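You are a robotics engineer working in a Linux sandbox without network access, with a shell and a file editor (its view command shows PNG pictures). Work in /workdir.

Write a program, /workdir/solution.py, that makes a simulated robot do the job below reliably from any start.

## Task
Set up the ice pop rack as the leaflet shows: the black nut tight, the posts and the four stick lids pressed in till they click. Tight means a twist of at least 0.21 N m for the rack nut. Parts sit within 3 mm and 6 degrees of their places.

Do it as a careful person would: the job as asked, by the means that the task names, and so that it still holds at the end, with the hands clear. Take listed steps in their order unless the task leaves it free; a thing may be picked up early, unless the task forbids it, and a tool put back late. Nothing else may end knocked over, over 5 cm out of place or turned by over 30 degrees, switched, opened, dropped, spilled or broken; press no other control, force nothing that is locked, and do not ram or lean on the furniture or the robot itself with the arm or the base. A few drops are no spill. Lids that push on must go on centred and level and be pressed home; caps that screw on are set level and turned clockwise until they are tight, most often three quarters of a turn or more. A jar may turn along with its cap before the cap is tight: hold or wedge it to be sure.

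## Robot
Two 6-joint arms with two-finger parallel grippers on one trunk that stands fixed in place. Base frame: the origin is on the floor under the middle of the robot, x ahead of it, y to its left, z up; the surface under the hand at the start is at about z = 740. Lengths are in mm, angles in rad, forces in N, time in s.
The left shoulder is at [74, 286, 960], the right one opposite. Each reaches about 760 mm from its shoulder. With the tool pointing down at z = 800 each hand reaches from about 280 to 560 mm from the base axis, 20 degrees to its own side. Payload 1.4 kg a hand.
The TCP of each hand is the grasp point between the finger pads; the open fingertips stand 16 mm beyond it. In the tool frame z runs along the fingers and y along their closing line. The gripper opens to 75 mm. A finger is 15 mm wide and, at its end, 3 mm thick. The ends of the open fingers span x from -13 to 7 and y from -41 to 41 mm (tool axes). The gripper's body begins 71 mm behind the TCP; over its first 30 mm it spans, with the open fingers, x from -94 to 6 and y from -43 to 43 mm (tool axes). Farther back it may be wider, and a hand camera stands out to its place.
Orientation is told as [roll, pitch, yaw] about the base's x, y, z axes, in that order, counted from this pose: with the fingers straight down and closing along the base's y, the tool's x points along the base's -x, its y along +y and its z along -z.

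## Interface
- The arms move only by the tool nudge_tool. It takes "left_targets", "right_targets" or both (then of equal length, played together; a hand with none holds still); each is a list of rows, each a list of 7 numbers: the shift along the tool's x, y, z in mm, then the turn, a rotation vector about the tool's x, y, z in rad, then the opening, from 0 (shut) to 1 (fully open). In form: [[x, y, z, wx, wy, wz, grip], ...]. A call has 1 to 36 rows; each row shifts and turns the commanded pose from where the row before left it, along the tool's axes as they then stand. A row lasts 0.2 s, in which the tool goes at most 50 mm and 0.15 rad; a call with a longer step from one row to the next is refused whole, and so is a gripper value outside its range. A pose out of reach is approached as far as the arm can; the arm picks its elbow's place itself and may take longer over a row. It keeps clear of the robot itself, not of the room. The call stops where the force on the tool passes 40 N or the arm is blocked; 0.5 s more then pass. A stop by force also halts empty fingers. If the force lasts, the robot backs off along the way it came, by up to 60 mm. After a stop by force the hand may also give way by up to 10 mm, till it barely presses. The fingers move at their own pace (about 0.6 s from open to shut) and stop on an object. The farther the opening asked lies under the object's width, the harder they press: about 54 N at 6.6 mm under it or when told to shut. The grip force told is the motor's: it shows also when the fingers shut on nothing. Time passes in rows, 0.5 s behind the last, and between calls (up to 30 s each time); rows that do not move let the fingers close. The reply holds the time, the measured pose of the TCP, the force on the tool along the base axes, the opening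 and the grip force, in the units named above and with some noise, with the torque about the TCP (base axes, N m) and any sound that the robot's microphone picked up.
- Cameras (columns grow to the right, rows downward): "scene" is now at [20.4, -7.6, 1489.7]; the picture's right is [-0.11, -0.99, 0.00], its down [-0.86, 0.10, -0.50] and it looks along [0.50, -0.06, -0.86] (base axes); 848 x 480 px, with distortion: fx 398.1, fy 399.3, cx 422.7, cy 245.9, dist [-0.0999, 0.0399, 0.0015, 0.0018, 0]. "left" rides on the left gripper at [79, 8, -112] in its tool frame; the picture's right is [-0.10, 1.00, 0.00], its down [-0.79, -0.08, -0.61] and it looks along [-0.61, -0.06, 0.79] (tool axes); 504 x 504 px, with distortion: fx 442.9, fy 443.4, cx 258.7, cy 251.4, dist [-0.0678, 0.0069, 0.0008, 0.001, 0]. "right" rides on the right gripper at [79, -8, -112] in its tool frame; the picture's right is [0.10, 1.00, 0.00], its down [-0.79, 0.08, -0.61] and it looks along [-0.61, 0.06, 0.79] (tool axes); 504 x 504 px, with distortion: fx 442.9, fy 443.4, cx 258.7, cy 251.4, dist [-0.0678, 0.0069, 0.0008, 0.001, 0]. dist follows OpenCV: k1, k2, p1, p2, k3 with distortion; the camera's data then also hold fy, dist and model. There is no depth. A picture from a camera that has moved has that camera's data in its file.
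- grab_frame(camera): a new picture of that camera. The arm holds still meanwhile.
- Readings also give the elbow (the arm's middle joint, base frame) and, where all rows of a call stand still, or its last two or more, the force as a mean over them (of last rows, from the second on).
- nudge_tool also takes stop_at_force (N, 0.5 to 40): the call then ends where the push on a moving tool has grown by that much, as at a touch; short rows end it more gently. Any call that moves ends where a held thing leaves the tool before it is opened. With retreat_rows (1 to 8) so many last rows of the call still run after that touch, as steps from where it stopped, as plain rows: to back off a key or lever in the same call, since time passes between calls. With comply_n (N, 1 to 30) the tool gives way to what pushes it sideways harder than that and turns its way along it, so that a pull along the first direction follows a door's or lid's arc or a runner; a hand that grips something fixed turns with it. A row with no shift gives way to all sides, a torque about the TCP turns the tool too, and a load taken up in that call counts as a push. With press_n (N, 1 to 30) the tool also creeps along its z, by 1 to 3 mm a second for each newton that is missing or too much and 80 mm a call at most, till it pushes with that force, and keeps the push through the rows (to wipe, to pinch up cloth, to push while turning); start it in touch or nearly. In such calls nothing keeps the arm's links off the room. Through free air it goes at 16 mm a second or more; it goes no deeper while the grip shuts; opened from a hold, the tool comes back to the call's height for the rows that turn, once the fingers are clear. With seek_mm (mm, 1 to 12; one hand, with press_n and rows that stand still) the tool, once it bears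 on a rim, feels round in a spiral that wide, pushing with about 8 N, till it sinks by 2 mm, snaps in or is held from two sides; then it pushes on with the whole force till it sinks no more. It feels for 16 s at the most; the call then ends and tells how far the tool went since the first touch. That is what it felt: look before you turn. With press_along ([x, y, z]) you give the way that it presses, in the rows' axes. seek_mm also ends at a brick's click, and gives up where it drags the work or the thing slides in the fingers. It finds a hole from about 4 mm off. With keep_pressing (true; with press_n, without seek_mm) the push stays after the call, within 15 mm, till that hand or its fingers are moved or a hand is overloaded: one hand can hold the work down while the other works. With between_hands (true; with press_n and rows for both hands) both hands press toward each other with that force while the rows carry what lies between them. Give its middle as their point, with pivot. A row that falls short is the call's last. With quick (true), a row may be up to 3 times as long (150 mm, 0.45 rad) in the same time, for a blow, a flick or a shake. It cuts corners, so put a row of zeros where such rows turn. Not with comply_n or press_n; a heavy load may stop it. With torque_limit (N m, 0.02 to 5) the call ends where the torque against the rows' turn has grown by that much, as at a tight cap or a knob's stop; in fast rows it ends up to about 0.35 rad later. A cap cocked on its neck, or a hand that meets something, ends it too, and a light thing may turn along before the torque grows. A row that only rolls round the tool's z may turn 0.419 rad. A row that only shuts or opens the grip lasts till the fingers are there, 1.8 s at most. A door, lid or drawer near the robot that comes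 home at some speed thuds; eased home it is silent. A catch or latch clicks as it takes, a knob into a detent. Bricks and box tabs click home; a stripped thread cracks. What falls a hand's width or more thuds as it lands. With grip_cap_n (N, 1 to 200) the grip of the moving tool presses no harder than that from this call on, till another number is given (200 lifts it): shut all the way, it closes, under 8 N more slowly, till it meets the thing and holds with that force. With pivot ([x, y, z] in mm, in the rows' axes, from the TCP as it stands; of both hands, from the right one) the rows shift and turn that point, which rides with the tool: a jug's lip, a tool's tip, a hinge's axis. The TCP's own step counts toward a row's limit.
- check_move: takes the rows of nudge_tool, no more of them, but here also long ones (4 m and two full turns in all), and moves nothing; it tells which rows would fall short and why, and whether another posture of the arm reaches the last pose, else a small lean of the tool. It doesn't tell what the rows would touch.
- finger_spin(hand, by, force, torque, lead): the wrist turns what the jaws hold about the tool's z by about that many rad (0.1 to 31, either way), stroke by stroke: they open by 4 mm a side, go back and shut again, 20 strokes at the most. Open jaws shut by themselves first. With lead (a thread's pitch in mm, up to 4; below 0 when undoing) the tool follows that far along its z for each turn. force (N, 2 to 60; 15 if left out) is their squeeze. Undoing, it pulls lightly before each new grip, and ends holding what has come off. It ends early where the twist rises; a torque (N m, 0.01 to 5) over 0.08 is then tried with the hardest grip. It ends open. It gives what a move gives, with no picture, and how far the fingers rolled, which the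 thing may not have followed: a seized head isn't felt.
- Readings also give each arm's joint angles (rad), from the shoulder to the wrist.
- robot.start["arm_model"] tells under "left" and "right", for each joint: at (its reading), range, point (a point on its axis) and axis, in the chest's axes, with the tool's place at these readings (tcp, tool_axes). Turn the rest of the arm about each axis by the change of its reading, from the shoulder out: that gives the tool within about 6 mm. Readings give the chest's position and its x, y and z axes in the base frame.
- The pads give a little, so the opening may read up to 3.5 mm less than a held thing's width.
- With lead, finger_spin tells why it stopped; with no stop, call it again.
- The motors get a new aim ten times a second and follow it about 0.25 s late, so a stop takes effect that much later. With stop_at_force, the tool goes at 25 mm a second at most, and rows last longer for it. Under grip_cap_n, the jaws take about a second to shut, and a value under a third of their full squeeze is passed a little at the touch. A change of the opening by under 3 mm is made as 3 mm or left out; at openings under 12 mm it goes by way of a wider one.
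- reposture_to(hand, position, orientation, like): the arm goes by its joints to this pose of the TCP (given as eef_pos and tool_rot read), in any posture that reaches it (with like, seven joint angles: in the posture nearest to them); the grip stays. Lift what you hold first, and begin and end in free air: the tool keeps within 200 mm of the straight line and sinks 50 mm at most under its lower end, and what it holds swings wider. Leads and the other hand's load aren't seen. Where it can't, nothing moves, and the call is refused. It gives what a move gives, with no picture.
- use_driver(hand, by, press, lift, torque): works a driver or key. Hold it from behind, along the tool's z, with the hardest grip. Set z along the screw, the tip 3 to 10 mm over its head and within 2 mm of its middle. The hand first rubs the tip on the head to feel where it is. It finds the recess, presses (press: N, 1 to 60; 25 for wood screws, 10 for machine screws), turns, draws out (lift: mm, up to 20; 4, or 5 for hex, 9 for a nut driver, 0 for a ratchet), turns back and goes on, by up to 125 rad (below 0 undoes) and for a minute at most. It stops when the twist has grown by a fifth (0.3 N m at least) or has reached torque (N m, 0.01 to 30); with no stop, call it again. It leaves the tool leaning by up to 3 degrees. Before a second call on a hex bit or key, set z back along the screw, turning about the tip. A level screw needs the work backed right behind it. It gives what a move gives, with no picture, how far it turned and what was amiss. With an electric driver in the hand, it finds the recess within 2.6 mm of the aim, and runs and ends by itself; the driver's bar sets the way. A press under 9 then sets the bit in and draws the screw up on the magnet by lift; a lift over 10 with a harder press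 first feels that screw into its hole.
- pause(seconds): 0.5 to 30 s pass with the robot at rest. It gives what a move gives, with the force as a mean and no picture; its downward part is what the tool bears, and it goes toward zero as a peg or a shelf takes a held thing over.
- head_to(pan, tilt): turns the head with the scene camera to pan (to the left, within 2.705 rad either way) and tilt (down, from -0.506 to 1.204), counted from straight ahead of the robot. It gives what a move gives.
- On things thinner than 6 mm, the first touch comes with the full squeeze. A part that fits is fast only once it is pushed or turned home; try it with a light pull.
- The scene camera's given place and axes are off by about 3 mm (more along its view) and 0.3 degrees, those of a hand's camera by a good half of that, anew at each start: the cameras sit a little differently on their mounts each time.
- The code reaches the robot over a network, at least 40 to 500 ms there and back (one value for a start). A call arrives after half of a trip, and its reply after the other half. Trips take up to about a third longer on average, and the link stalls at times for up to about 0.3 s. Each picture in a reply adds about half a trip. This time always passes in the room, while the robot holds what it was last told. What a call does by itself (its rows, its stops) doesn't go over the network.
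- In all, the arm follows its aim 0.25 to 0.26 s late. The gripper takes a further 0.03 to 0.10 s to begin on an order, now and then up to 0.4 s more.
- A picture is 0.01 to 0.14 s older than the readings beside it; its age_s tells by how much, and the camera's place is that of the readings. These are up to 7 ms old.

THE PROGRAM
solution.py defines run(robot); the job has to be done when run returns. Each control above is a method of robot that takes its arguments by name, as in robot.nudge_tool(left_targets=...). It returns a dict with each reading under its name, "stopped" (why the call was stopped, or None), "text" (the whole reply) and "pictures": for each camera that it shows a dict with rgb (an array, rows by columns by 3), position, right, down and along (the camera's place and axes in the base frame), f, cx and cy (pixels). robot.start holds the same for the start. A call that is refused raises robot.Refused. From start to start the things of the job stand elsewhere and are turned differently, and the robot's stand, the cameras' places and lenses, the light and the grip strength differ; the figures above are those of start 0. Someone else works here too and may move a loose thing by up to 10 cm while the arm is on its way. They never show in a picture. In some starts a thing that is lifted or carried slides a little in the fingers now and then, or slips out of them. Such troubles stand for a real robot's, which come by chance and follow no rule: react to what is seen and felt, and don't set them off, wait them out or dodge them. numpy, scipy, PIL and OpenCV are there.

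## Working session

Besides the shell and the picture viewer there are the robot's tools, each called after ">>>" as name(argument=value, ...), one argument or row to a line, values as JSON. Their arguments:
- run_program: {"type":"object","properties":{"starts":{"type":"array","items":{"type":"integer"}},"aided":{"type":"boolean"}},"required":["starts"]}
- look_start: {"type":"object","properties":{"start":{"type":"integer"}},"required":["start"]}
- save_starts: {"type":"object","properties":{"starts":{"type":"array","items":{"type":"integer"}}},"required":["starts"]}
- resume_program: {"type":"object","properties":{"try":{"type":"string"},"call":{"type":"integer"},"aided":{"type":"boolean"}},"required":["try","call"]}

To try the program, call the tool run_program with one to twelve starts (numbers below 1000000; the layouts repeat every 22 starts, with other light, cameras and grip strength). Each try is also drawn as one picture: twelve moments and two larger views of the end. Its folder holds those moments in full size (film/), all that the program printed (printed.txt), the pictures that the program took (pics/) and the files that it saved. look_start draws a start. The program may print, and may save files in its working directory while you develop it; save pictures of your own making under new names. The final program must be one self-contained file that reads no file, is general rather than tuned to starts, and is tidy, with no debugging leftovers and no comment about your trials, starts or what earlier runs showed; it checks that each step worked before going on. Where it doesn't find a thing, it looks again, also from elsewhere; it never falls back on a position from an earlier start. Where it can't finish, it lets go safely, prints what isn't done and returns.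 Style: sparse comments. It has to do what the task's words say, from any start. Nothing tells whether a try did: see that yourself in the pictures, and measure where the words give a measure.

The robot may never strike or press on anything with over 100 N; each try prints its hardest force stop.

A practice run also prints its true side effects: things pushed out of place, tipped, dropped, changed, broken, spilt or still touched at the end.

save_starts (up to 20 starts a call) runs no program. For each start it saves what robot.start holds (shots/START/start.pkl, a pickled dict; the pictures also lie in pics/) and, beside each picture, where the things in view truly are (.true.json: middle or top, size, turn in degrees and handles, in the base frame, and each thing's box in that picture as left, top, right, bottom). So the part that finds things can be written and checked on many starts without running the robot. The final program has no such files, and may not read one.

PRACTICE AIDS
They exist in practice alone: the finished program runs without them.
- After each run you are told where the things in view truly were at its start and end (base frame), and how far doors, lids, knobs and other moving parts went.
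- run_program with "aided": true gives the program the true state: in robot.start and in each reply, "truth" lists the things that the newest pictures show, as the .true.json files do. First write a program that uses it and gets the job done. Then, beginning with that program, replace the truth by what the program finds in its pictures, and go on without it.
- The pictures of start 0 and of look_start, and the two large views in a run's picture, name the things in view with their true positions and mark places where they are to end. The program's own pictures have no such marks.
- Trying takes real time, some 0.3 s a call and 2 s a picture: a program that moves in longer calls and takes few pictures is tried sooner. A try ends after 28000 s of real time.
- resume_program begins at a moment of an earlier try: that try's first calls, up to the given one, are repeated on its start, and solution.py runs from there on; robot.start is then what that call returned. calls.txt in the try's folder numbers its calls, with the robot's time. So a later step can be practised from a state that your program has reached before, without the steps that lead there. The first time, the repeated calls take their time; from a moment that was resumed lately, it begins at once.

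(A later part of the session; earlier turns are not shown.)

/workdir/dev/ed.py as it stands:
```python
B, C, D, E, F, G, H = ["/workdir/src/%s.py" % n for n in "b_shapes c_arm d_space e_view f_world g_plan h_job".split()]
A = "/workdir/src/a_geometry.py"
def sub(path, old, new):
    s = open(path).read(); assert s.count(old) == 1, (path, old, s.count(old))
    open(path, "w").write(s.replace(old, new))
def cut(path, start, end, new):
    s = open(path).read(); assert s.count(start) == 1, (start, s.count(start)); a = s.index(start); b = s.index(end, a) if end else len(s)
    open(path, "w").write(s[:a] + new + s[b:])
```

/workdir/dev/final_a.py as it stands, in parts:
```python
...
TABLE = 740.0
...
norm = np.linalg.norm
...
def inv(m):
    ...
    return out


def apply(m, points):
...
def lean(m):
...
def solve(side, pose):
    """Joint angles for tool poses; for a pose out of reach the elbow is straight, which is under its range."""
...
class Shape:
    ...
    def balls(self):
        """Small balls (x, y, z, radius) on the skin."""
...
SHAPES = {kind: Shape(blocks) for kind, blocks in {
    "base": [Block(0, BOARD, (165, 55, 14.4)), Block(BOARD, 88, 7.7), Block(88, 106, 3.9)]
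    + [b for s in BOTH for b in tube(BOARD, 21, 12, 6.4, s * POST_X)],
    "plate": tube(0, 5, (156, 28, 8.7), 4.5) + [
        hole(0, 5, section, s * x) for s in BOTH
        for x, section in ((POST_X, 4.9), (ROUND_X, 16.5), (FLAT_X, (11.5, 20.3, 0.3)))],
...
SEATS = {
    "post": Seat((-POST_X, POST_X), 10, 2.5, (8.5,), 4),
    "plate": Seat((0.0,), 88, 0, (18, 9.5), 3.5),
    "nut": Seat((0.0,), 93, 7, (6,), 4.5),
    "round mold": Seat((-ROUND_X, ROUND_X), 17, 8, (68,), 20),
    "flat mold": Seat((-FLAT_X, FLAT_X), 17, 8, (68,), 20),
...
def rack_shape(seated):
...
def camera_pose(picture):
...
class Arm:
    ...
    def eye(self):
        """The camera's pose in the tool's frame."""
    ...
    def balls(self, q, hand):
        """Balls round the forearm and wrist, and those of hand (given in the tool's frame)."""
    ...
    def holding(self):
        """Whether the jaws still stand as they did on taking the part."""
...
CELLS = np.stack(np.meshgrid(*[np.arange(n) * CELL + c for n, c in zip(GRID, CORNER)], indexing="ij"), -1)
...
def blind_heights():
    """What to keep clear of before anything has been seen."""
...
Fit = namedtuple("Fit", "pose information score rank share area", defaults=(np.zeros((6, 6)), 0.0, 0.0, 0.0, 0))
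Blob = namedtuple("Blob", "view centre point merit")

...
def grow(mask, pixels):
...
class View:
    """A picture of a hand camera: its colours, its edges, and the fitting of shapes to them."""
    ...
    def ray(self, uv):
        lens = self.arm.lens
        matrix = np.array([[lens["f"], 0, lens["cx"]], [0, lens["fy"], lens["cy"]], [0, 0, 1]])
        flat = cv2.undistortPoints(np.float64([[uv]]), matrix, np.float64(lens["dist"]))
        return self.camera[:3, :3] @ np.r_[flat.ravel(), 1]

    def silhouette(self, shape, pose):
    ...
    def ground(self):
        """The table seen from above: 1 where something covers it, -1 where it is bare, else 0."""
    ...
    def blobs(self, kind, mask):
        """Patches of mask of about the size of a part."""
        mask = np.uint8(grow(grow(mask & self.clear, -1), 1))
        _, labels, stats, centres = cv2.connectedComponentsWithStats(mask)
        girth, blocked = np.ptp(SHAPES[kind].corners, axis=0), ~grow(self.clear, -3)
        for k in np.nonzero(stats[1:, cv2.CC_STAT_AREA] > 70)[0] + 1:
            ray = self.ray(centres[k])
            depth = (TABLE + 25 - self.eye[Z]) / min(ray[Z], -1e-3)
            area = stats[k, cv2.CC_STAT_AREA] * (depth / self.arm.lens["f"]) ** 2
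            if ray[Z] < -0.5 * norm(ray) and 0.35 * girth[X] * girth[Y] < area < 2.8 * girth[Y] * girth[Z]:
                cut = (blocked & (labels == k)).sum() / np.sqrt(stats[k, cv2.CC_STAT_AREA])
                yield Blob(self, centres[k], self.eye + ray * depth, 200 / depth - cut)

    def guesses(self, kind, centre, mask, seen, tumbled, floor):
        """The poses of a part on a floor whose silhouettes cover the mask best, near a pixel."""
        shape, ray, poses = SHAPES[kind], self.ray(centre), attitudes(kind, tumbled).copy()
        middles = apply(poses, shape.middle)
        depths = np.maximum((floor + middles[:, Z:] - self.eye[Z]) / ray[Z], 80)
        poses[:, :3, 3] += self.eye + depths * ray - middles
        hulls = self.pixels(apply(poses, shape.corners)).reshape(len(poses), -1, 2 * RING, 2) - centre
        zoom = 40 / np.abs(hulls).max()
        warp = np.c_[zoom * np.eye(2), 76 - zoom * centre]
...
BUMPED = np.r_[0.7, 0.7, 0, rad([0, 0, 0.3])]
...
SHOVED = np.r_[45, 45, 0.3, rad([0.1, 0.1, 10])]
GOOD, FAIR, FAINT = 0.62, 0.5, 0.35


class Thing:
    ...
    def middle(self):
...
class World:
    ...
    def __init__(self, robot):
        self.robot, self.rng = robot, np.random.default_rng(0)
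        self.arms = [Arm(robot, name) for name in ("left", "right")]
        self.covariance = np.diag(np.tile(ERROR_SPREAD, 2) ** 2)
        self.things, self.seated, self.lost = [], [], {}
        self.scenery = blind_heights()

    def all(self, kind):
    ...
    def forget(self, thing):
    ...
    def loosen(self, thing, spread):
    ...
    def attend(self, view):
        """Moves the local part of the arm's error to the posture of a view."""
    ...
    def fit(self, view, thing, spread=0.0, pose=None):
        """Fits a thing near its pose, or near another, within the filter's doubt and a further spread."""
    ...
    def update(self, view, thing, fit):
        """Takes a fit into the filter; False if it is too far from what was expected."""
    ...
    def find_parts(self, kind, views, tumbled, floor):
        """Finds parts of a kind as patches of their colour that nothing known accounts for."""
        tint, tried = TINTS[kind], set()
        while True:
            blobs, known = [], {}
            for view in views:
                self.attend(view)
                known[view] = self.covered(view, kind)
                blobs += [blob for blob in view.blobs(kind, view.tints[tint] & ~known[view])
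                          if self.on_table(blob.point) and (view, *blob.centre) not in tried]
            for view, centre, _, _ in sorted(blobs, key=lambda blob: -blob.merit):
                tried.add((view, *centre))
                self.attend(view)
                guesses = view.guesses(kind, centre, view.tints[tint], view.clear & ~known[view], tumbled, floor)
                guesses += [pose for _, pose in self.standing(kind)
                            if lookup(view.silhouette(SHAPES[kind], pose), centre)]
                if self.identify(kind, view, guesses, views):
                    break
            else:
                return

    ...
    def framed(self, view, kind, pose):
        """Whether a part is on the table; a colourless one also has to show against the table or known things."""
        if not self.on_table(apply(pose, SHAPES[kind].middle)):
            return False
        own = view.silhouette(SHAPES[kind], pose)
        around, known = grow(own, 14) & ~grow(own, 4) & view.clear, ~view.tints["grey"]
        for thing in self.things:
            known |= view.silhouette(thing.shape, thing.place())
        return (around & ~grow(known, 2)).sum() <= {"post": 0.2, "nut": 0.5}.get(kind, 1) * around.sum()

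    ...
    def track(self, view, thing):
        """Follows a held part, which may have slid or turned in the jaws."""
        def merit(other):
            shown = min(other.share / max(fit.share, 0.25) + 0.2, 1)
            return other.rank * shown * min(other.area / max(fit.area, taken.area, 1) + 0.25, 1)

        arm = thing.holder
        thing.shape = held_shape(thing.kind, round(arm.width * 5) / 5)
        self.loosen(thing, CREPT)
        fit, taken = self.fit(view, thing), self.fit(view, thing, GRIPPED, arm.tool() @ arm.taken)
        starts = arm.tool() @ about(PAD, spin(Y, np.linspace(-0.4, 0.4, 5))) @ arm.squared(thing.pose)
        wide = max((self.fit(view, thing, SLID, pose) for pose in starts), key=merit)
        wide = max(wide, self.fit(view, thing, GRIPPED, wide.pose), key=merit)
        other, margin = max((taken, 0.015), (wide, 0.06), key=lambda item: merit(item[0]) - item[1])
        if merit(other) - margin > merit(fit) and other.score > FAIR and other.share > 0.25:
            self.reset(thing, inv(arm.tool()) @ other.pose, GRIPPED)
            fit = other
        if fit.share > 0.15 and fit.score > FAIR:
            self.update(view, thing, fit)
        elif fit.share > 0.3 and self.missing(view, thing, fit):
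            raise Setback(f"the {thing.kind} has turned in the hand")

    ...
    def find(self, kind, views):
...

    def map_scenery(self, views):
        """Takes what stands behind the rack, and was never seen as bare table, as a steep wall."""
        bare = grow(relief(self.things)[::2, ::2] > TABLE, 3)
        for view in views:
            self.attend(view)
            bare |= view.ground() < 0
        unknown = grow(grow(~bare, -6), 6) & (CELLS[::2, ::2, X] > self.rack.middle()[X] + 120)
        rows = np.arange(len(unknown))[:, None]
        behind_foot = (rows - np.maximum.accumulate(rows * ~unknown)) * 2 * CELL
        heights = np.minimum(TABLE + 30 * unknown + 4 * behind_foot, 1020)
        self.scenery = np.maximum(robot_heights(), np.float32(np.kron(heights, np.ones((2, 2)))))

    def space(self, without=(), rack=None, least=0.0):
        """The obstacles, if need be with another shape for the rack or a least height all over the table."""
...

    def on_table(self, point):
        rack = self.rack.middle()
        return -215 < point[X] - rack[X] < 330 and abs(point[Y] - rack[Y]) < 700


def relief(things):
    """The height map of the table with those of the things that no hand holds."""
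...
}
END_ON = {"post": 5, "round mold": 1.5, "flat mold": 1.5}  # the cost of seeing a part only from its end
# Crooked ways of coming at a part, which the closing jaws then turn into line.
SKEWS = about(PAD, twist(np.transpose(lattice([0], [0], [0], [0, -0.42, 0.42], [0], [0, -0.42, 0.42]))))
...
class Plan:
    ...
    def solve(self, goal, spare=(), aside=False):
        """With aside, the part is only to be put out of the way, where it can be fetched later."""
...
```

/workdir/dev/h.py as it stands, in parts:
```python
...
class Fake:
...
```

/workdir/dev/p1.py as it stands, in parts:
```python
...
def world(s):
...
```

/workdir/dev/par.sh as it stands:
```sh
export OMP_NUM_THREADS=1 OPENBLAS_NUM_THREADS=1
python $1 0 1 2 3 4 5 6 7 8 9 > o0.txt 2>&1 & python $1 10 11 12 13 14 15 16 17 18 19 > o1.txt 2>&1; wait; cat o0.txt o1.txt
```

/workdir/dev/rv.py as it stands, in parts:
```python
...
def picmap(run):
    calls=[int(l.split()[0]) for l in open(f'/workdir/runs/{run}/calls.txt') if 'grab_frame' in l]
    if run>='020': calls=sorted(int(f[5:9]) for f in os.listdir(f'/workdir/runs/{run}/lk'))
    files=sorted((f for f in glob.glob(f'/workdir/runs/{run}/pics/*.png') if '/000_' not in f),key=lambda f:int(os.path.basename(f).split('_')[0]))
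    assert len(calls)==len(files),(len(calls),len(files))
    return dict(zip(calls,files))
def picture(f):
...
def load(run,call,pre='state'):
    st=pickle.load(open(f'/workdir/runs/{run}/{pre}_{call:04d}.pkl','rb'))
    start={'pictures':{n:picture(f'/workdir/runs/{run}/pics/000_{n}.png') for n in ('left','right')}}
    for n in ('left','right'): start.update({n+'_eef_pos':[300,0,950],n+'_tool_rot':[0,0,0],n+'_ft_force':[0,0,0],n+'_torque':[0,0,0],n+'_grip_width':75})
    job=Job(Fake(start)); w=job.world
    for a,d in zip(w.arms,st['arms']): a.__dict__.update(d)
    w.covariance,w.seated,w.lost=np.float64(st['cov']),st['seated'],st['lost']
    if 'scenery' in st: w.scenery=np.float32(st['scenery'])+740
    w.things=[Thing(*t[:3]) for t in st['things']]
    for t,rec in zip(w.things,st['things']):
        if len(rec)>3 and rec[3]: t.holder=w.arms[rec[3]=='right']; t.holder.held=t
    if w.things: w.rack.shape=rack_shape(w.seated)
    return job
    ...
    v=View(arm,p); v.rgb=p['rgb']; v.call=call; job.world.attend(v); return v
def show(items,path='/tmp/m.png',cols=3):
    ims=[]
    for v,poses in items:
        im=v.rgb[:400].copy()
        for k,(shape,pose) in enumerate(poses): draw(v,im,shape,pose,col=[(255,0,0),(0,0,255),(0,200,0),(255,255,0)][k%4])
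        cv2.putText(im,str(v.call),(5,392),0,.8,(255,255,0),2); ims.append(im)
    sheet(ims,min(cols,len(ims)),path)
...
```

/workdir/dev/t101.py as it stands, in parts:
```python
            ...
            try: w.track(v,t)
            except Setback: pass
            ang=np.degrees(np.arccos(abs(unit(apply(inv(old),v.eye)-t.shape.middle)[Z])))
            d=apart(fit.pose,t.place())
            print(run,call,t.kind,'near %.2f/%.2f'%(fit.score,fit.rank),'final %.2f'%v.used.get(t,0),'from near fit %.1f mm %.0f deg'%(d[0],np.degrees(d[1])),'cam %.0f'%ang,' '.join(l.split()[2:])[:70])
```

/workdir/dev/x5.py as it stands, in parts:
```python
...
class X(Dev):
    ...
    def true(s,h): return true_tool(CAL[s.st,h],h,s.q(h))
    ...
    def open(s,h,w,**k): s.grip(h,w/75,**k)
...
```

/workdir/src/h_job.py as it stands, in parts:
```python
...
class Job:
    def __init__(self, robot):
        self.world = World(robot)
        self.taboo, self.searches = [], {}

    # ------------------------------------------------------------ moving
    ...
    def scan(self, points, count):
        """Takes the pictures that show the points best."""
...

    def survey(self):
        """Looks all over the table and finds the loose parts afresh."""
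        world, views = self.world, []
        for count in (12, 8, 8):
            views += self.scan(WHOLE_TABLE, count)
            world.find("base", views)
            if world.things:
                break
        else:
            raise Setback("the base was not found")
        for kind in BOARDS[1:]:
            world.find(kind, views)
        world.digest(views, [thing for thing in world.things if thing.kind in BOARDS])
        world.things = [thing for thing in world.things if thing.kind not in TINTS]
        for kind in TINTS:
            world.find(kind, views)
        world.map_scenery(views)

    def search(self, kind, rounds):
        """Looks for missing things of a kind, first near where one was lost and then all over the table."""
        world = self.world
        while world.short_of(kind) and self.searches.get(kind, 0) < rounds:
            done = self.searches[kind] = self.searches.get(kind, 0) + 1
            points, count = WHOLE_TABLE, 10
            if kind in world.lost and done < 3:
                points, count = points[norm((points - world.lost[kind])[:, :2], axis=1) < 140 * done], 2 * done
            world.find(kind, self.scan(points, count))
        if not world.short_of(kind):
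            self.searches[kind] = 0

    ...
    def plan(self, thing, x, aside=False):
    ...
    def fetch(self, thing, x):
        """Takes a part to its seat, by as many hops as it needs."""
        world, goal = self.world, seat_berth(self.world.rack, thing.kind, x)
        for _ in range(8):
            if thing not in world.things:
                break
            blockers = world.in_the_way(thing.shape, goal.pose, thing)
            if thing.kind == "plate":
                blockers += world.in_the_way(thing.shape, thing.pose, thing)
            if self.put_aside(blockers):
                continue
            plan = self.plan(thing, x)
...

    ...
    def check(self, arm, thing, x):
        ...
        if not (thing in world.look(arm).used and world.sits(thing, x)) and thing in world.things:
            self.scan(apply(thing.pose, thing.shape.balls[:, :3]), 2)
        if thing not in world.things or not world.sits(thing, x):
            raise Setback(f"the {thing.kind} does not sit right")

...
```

```bash
cd /workdir/dev; cp -r ../src /workdir/dev/src_final_a; cat p1.py | head -30; ls -la /tmp/carry*.pkl | head -3; cat > cx.py <<'E'
import pickle,glob,numpy as np,sys
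pre=sys.argv[1] if len(sys.argv)>1 else '/tmp'
A=[r for s in range(20) for r in pickle.load(open(f'{pre}/carry{s}.pkl','rb'))]
k=np.array([r[0] for r in A]); a=np.array([r[1:] for r in A]); mv=a[:,3]>0
edge=np.minimum(a[:,0]+200,680-np.abs(a[:,1]))
print('rows',len(a),'dist m/start %.2f'%(a[:,3].sum()/20000))
for lim in (0,50,100,150,200): print(lim,'rows %.3f dist %.3f'%((edge<lim).mean(),a[edge<lim,3].sum()/a[:,3].sum()))
risk=np.exp(-np.maximum(edge,0)/55)*(a[:,2]>25)
print('risk by rows %.4f by dist %.4f'%(risk.mean(),(risk*a[:,3]).sum()/a[:,3].sum()))
for kind in sorted(set(k)): m=k==kind; print(kind,m.sum(),'%.4f'%(risk[m].sum()/len(a)),'mean h %.0f'%a[m,2].mean())
E
python cx.py
```

```text
# offline planner check on the surveyed worlds (cached)
from v2 import *
import os,h
def world(s):
    f=f'/workdir/dev/w{s}.pkl'; st,_=survey(s); w=World(Fake(st))
    if not os.path.exists(f):
        w,views=load(s)
        for kind in ('base','mold board','lid board','plate'): w.find_flat(kind,views)
        w.digest(views,w.things)
        for kind in list(TINTS)[:-1]: w.find(kind,views)
        w.map_scenery(views)
        pickle.dump(([(t.kind,t.pose) for t in w.things],[a.error for a in w.arms],np.float16(w.scenery-740)),open(f,'wb')); w=World(Fake(st))
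    T,E,sc=pickle.load(open(f,'rb')); w.scenery=np.float32(sc)+740
    for a,e in zip(w.arms,E): a.error=e
    for k,p in T: w.add(k,p,ROUGHLY)
    for at in HOLDERS: w.add('post',w.all('mold board')[0].pose@shift(*at,9.4),ROUGHLY)
    w.add('plate rest',w.all('plate')[0].pose@shift(z=-REST),ROUGHLY)
    return w
def journey(w,thing,x,spare,aside=False):
    out=''; rack=w.all('base')[0]
    for hop in range(5):
        p=Plan(w,thing,seat_berth(rack,thing.kind,x),spare,[],aside)
        if np.isinf(p.cost): return out+'FAIL',False
        tool=thing.pose@p.grasp; old=thing.pose; thing.pose=inv(p.grasp); thing.holder=p.arm
        b,final=p.berth_for(p.arm); thing.holder=None; thing.pose=b.pose
        out+='%s%s%.0f(%.1f)>%s '%(p.arm.name[0].upper(),'~'*int(p.skew[0,0]*p.skew[1,1]<.99)+('%.0f:'%p.width if thing.kind=='plate' else ''),np.degrees(np.arccos(-p.grasp[2,2])),p.cost,'' if final else b.host.kind[:4] if b.host else 'lie' if lean(b.pose)>.1 else 'stand')
        if final or aside: return out,True
    return out+'LOOP',False
if __name__=='__main__':
  for s in map(int,sys.argv[1:]):
-rw-r--r-- 1 agent agent 68299 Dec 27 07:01 /tmp/carry0.pkl
-rw-r--r-- 1 agent agent 74968 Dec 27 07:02 /tmp/carry1.pkl
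-rw-r--r-- 1 agent agent 67030 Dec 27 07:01 /tmp/carry10.pkl
rows 17070 dist m/start 9.06
0 rows 0.000 dist 0.000
50 rows 0.009 dist 0.009
100 rows 0.047 dist 0.053
150 rows 0.090 dist 0.117
200 rows 0.450 dist 0.338
risk by rows 0.0377 by dist 0.0377
flat lid 5328 0.0113 mean h 109
flat mold 2123 0.0048 mean h 116
nut 656 0.0023 mean h 107
plate 859 0.0010 mean h 110
post 1601 0.0033 mean h 79
round lid 4627 0.0096 mean h 119
round mold 1876 0.0053 mean h 119
```

```bash
cd /workdir/dev; cat > cx2.py <<'E'
import pickle,glob,numpy as np,sys
pre=sys.argv[1] if len(sys.argv)>1 else '/tmp'
tot=av=n=0; segs=[]
for s in range(20):
    A=pickle.load(open(f'{pre}/carry{s}.pkl','rb')); k=np.array([r[0] for r in A]); a=np.array([r[1:] for r in A])
    # a carry ends with a run of standing rows
    cuts=[0]+[i for i in range(1,len(a)) if k[i]!=k[i-1] or np.linalg.norm(a[i,:3]-a[i-1,:3])>70 or (a[i-1,3]<1e-6 and a[i,3]>1e-6 and a[i,2]>a[i-1,2]+2)]+[len(a)]
    for i,j in zip(cuts,cuts[1:]):
        b=a[i:j]; edge=np.minimum(b[:,0]+200,680-np.abs(b[:,1])); risk=np.exp(-np.maximum(edge,0)/55)
        line=np.interp(np.cumsum(b[:,3]),[0,b[:,3].sum()+1e-6],[edge[0],edge[-1]]); r0=np.exp(-np.maximum(np.maximum(line,edge),0)/55)
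        tot+=(risk*b[:,3]).sum(); av+=((risk-r0)*b[:,3]).sum(); n+=b[:,3].sum(); segs.append((((risk-r0)*b[:,3]).sum(),s,k[i],b[0,:3].round(),b[-1,:3].round(),edge.min().round(),b[:,3].sum().round()))
print('risk %.4f avoidable %.4f'%(tot/n,av/n),len(segs))
for r in sorted(segs,key=lambda r:-r[0])[:14]: print(r)
E
python cx2.py | sed 's/np.float64//g; s/array//g; s/np.str_//g'
```

```text
risk 0.0382 avoidable 0.0042 383
((63.480631383147106), 12, ('flat lid'), ([-130.,  -60.,   24.]), ([  34., -330.,   64.]), (22.0), (599.0))
((44.85129690003818), 12, ('round mold'), ([-158.,  236.,   50.]), ([-0., 54., 68.]), (20.0), (426.0))
((27.91952947071931), 18, ('flat mold'), ([-129.,  200.,   50.]), ([  1., 103.,  68.]), (54.0), (409.0))
((20.720017205619335), 15, ('round mold'), ([-171.,  312.,   50.]), ([-0., 54., 68.]), (29.0), (518.0))
((20.43736526723599), 14, ('round lid'), ([-130., -249.,   29.]), ([ 211., -330.,   21.]), (70.0), (505.0))
((20.27909284894747), 17, ('nut'), ([-145.,  133.,   17.]), ([ -0.,  -0., 110.]), (55.0), (333.0))
((19.94225598166464), 10, ('nut'), ([-146.,  149.,   17.]), ([  0.,   0., 110.]), (54.0), (341.0))
((18.813431315830357), 8, ('round mold'), ([-109.,  120.,   50.]), ([  1., -54.,  68.]), (61.0), (445.0))
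((17.630832121189272), 7, ('round lid'), ([   5., -510.,   29.]), ([ -0., -54.,  98.]), (90.0), (984.0))
((15.920974889682109), 3, ('flat mold'), ([-113.,  -47.,   50.]), ([ -1., 103.,  68.]), (66.0), (431.0))
((15.792670080530307), 13, ('round mold'), ([-153.,  162.,   50.]), ([ 0., 54., 68.]), (47.0), (470.0))
((13.563220022480207), 15, ('round lid'), ([-161., -374.,   29.]), ([  0., -54.,  98.]), (39.0), (674.0))
((13.225937075492137), 16, ('round lid'), ([-157.,  -98.,   29.]), ([   5., -465.,   21.]), (43.0), (591.0))
((13.068881111340621), 0, ('nut'), ([-121.,   31.,   17.]), ([  0.,  -0., 110.]), (79.0), (250.0))
```

```bash
cd /workdir/dev; cat > e2.py <<'E'
from ed import *
# lids seen end-on
sub(G, '''END_ON = {"post": 5, "round mold": 1.5, "flat mold": 1.5}  # the cost of seeing a part only from its end
''', '''# The cost of seeing a part only from its end, which hides how it leans.
END_ON = {"post": 5, "round mold": 1.5, "flat mold": 1.5, "round lid": 5, "flat lid": 3}
''')
sub(F, '''        other, margin = max((taken, 0.015), (wide, 0.06), key=lambda item: merit(item[0]) - item[1])
''', '''        margins = (taken, 0.015), (wide, 0.06 + max(fit.score - 0.8, 0))
        other, margin = max(margins, key=lambda item: merit(item[0]) - item[1])
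''')
# far parts
sub(E, '''Blob = namedtuple("Blob", "view centre point merit")''', '''Blob = namedtuple("Blob", "view centre point merit free")''')
sub(E, '''                cut = (blocked & (labels == k)).sum() / np.sqrt(stats[k, cv2.CC_STAT_AREA])
                yield Blob(self, centres[k], self.eye + ray * depth, 200 / depth - cut)
''', '''                cut = (blocked & (labels == k)).sum() / np.sqrt(stats[k, cv2.CC_STAT_AREA])
                yield Blob(self, centres[k], self.eye + ray * depth, 200 / depth - cut, self.lies_free(labels == k))

    def around(self, mask):
        return grow(mask, 14) & ~grow(mask, 4) & self.clear

    def lies_free(self, mask):
        """Whether a patch shows mostly against the bare table, as a picture on the leaflet does not."""
        around = self.around(mask)
        return (around & self.tints["table"]).sum() > 0.5 * around.sum()
''')
sub(F, '''if self.on_table(blob.point) and (view''', '''if self.on_table(blob.point, blob.free) and (view''')
sub(F, '''            for view, centre, _, _ in sorted(blobs''', '''            for view, centre, *_ in sorted(blobs''')
sub(F, '''        if not self.on_table(apply(pose, SHAPES[kind].middle)):
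            return False
        own = view.silhouette(SHAPES[kind], pose)
        around, known = grow(own, 14) & ~grow(own, 4) & view.clear, ~view.tints["grey"]
''', '''        own = view.silhouette(SHAPES[kind], pose)
        if not self.on_table(apply(pose, SHAPES[kind].middle), view.lies_free(own)):
            return False
        around, known = view.around(own), ~view.tints["grey"]
''')
sub(F, '''    def on_table(self, point):
        rack = self.rack.middle()
        return -215 < point[X] - rack[X] < 330 and abs(point[Y] - rack[Y]) < 700
''', '''    def on_table(self, point, free=False):
        """Whether a point is on the table; as far back as the leaflet, only what lies free counts."""
        rack = self.rack.middle()
        return -215 < point[X] - rack[X] < (480 if free else 330) and abs(point[Y] - rack[Y]) < 700
''')
sub(F, '''        self.scenery = blind_heights()
''', '''        self.scenery, self.bare = blind_heights(), False
''')
sub(F, '''        bare = grow(relief(self.things)[::2, ::2] > TABLE, 3)
        for view in views:
            self.attend(view)
            bare |= view.ground() < 0
        unknown = grow(grow(~bare, -6), 6)''', '''        self.bare |= grow(relief(self.things)[::2, ::2] > TABLE, 3)
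        for view in views:
            self.attend(view)
            self.bare |= view.ground() < 0
        unknown = grow(grow(~self.bare, -6), 6)''')
sub(H, '''            world.find(kind, self.scan(points, count))
''', '''            views = self.scan(points, count)
            world.find(kind, views)
            world.map_scenery(views)
''')
E
python e2.py; cat > t105.py <<'E'
from rv import *
def replay(run):
    files=sorted((f for f in glob.glob(f'/workdir/runs/{run}/pics/*.png') if '/000_' not in f),key=lambda f:int(os.path.basename(f).split('_')[0]))
    start={'pictures':{n:picture(f'/workdir/runs/{run}/pics/000_{n}.png') for n in ('left','right')}}
    for n in ('left','right'): start.update({n+'_eef_pos':[300,0,950],n+'_tool_rot':[0,0,0],n+'_ft_force':[0,0,0],n+'_torque':[0,0,0],n+'_grip_width':75})
    job=Job(Fake(start)); w=job.world
    for arm in w.arms:
        s=arm.side; m=np.eye(4); m[:3]=[[-.097*s,-.787,-.6093,79.0],[.9953,-.0766*s,-.0595*s,7.6*s],[0,-.6122,.7907,-112.0]]
        u,_,vv=np.linalg.svd(m[:3,:3]); m[:3,:3]=u@vv; arm.lens_mount=m
    def vw(k,width=75):
        arm=w.arms['right' in files[k]]; p=picture(files[k]); arm.pose=camera_pose(p)@inv(arm.lens_mount); arm.q=solve(arm.side,arm.pose); arm.width=width
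        v=View(arm,p); v.rgb=p['rgb']; v.call=k; w.attend(v); return v
    return job,w,vw,len(files)
def hmap(w): return cv2.applyColorMap(np.uint8(np.clip((w.space().levels[0]/10-740),0,255)),cv2.COLORMAP_JET)[::-1,::-1]
if __name__=='__main__':
    job,w,vw,n=replay('026_start105'); views=[vw(k) for k in range(12)]; t0=time.time()
    job.scan=lambda *a: views; job.survey(); print('survey %.0f s'%(time.time()-t0),[(t.kind,t.middle().round()) for t in w.things])
    ims=[hmap(w)]
    for t in list(w.things):
        if t.kind in SEATS: w.forget(t)
    w.seated=[(k,x) for k,s in SEATS.items() for x in s.xs][:-1]; w.rack.shape=rack_shape(w.seated)
    for a,b in ((94,96),(96,100),(100,110),(110,n)):
        views=[vw(k) for k in range(a,b)]; t0=time.time(); w.find('flat lid',views); w.map_scenery(views); ims.append(hmap(w))
        print(a,b,'%.0f s'%(time.time()-t0),[(t.middle().round(),round(np.degrees(lean(t.pose)))) for t in w.all('flat lid')])
        for t in w.all('flat lid'):
            p=job.plan(t,103.); print('  plan',p.cost,p.picks.min())
    cv2.imwrite('/tmp/m.png',np.vstack([np.hstack([ims[0],ims[2]]),np.hstack(ims[3:5])]))
E
python t105.py | sed 's/array//g'
```

```text
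survey 23 s [('base', ([362.,  48., 793.])), ('mold board', ([364., 372., 755.])), ('lid board', ([ 352., -268.,  773.])), ('plate', ([477.,  57., 756.])), ('plate rest', ([477.,  57., 747.])), ('nut', ([216., 179., 752.])), ('round mold', ([544., 266., 783.])), ('round mold', ([386., 265., 782.])), ('flat mold', ([239., 531., 784.])), ('flat mold', ([616., 244., 781.])), ('round lid', ([ 411., -357.,  759.])), ('round lid', ([546., -50., 763.])), ('flat lid', ([189.,  24., 758.])), ('post', ([284., 374., 793.])), ('post', ([285., 424., 793.]))]
94 96 0 s [(([ 731., -390.,  762.]), 71)]
  plan 3.6478896993597467 0.124306954
96 100 0 s [(([ 731., -390.,  762.]), 71)]
  plan 3.6478896993597467 0.124306954
100 110 0 s [(([ 731., -390.,  762.]), 71)]
  plan 3.6478896993597467 0.124306954
110 166 1 s [(([ 731., -390.,  762.]), 71)]
  plan 3.6478896993597467 0.124306954
```

View /tmp/m.png

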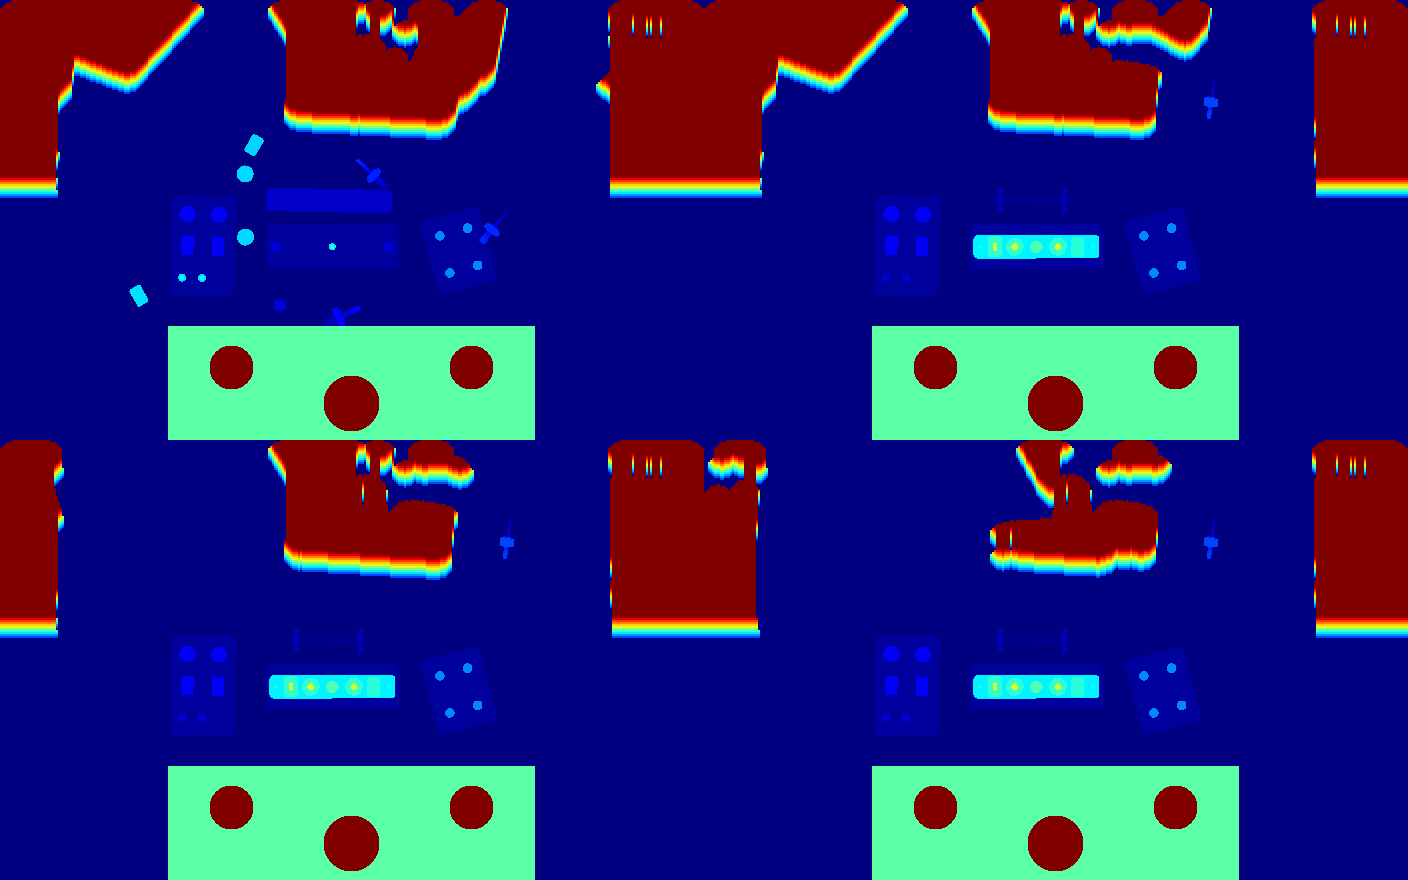

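```bash
cd /workdir/dev; cat > e3.py <<'E'
from ed import *
sub(F, '''        self.scenery, self.bare = blind_heights(), False
''', '''        self.scenery, self.bare = blind_heights(), 0.0
''')
cut(F, '''    def map_scenery(self, views):''', '''        rows = np.arange(len(unknown))''', '''    def map_scenery(self, views):
        """Takes what stands behind the rack, and was not seen as bare table, as a steep wall.

        Far back, where the wall mirrors the table's colour, a cell has to be bare in most of the views.
        """
        behind = CELLS[::2, ::2, X] - self.rack.middle()[X]
        self.bare += grow(relief(self.things)[::2, ::2] > TABLE, 3)
        for view in views:
            self.attend(view)
            self.bare -= np.minimum(view.ground(), behind > FAR_BACK)
        unknown = grow(grow(self.bare <= 0, -6), 6) & (behind > 120)
''')
sub(F, '''(480 if free else 330)''', '''FAR_BACK + 150 * free''')
sub(F, '''GOOD, FAIR, FAINT = 0.62, 0.5, 0.35
''', '''GOOD, FAIR, FAINT = 0.62, 0.5, 0.35
FAR_BACK = 330
''')
E
python e3.py; python t105.py | sed 's/array//g'; python - <<'E'
import json,glob
for s in (0,5,17):
    T=json.load(open(sorted(glob.glob(f'/workdir/shots/{s}/**/*scene*.true.json',recursive=True))[0]))
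    T=T if isinstance(T,list) else T.get('things',T)
    print(s,[(t['name'],t.get('centre'),t.get('size')) for t in T if not any(k in t['name'] for k in ('mold','lid','post','nut'))])
E
```

```text
survey 17 s [('base', ([362.,  48., 793.])), ('mold board', ([364., 372., 755.])), ('lid board', ([ 352., -268.,  773.])), ('plate', ([477.,  57., 756.])), ('plate rest', ([477.,  57., 747.])), ('nut', ([216., 179., 752.])), ('round mold', ([544., 266., 783.])), ('round mold', ([386., 265., 782.])), ('flat mold', ([239., 531., 784.])), ('flat mold', ([616., 244., 781.])), ('round lid', ([ 411., -357.,  759.])), ('round lid', ([546., -50., 763.])), ('flat lid', ([189.,  24., 758.])), ('post', ([284., 374., 793.])), ('post', ([285., 424., 793.]))]
94 96 0 s [(([ 731., -390.,  762.]), 71)]
  plan 3.6478896993597467 0.124306954
96 100 0 s [(([ 731., -390.,  762.]), 71)]
  plan 3.6478896993597467 0.124306954
100 110 0 s [(([ 731., -390.,  762.]), 71)]
  plan 3.6478896993597467 0.124306954
110 166 1 s [(([ 731., -390.,  762.]), 71)]
  plan 3.6478896993597467 0.124306954
0 [('rack base', [420.0, -100.0, 793.0], [330.0, 110.0, 106.0]), ('plate rest', [564.0, -135.0, 747.0], [200.0, 56.0, 14.0])]
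5 [('rack base', [520.0, -50.0, 793.0], [330.0, 110.0, 106.0])]
17 [('rack base', [370.0, 50.0, 793.0], [330.0, 110.0, 106.0]), ('plate rest', [485.0, 59.0, 747.0], [200.0, 56.0, 14.0])]
```

View /tmp/m.png

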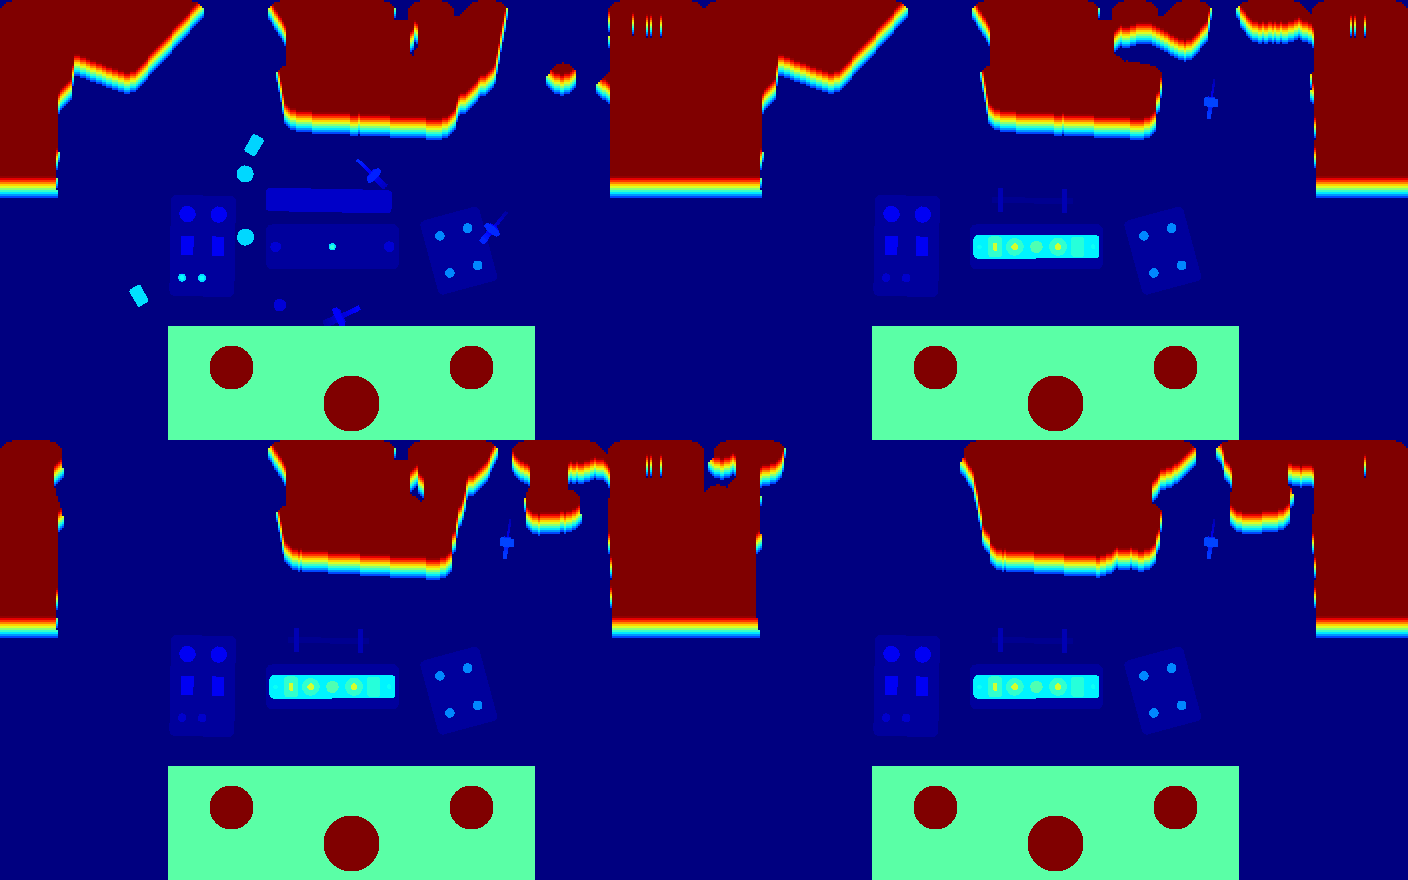

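```bash
cd /workdir/dev; cat > e4.py <<'E'
from ed import *
sub(F, '''        unknown = grow(grow(self.bare <= 0, -6), 6) & (behind > 120)
''', '''        unknown = np.any([grow(grow(self.bare <= 0, -speck), speck) & (behind > beyond)
                          for speck, beyond in ((6, 120), (2, FAR_BACK))], 0)
''')
sub(H, '''        self.taboo, self.searches = [], {}
''', '''        self.taboo, self.searches, self.suspect = [], {}, None
''')
sub(H, '''    def survey(self):
''', '''    def look_at(self, thing):
        self.scan(apply(thing.pose, thing.shape.balls[:, :3]), 2)

    def review(self):
        """Looks again at the board or the rack that a part did not go into, as it may have shifted."""
        host, self.suspect = self.suspect, None
        if host in self.world.things:
            self.world.loosen(host, 4 * BUMPED)
            self.look_at(host)

    def survey(self):
''')
sub(H, '''            except Setback:
                if last or not plan.arm.holding():
                    raise
''', '''            except Setback:
                if plan.arm.holding():
                    self.suspect = berth.host
                if last or not plan.arm.holding():
                    raise
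''')
sub(H, '''        for _ in range(8):
            if thing not in world.things:
                break
''', '''        for _ in range(8):
            self.review()
            if thing not in world.things:
                break
''')
sub(H, '''            self.scan(apply(thing.pose, thing.shape.balls[:, :3]), 2)
        if thing not in''', '''            self.look_at(thing)
        if thing not in''')
E
python e4.py; python t105.py | sed 's/array//g' | tail -8
```

```text
94 96 0 s [(([ 731., -390.,  762.]), 71)]
  plan 3.6478896993597467 0.124306954
96 100 0 s [(([ 731., -390.,  762.]), 71)]
  plan 3.6478896993597467 0.124306954
100 110 0 s [(([ 731., -390.,  762.]), 71)]
  plan 3.6478896993597467 0.124306954
110 166 1 s [(([ 731., -390.,  762.]), 71)]
  plan 3.6478896993597467 0.124306954
```

View /tmp/m.png

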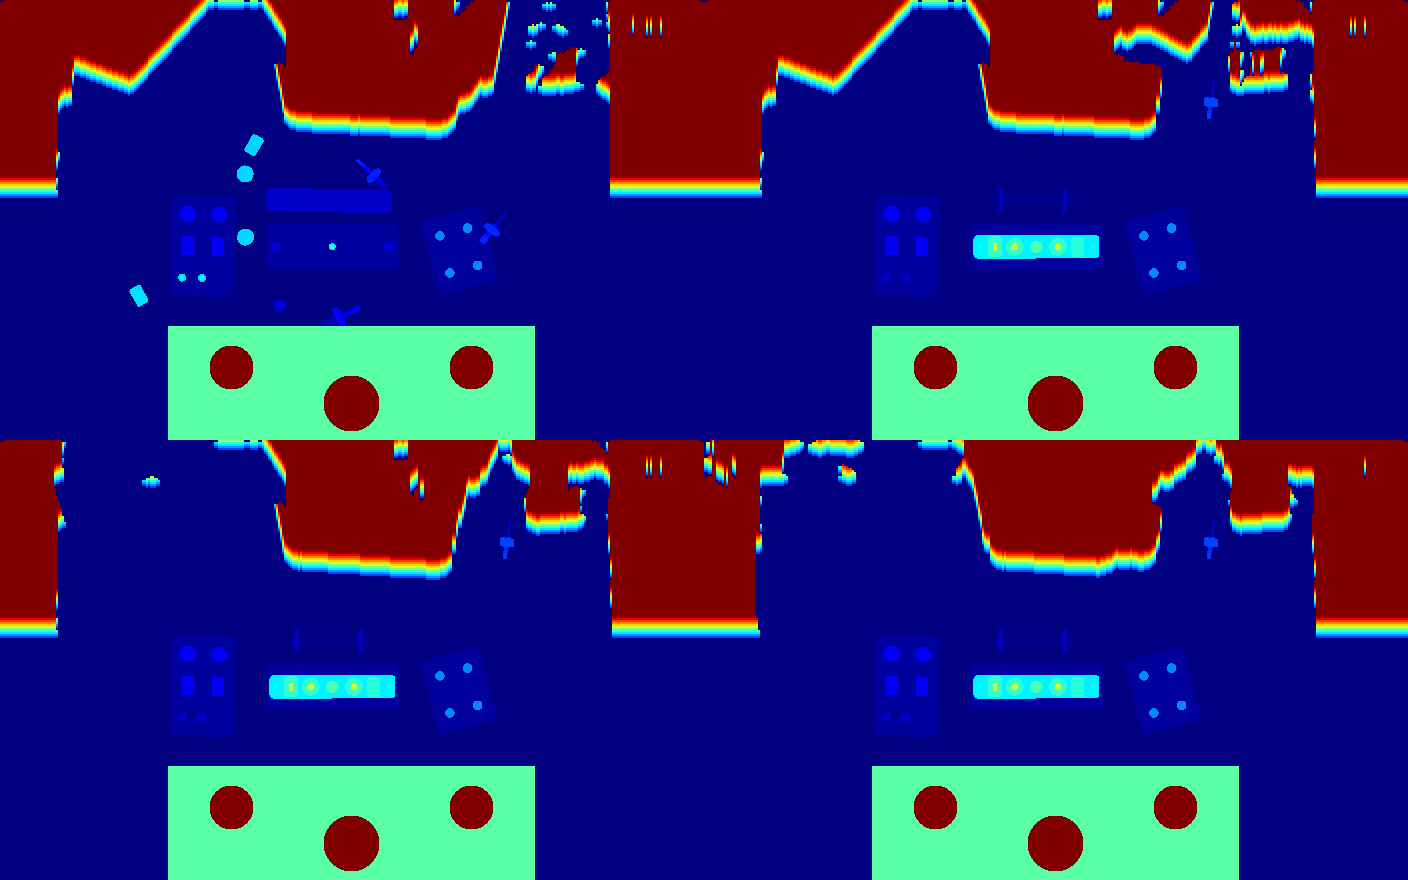

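```bash
cd /workdir/dev; (sh par.sh m1.py > /tmp/mock1.txt 2>&1 &) ; python pm.py 026_start103:28:34 026_start103:49:59;  sed -n '135,166p' /workdir/runs/026_start103/calls.txt | awk '{printf "%s:%s%s ", $1,$2,($4=="grab_frame"?"(P)":"")}'
```

```text
135:293.9(P) 136:301.0 137:301.4(P) 138:303.2 139:305.3 140:307.4 141:308.7 142:310.6 143:311.1(P) 144:316.1 145:316.5(P) 146:319.1 147:321.0 148:322.5 149:324.3 150:326.2 151:327.9 152:329.1 153:330.4 154:332.5 155:338.0 156:338.6(P) 157:344.7 158:345.1(P) 159:351.2 160:355.1 161:355.6(P) 162:360.3 163:365.3 164:365.7(P) 165:368.5 166:368.9(P) 
```

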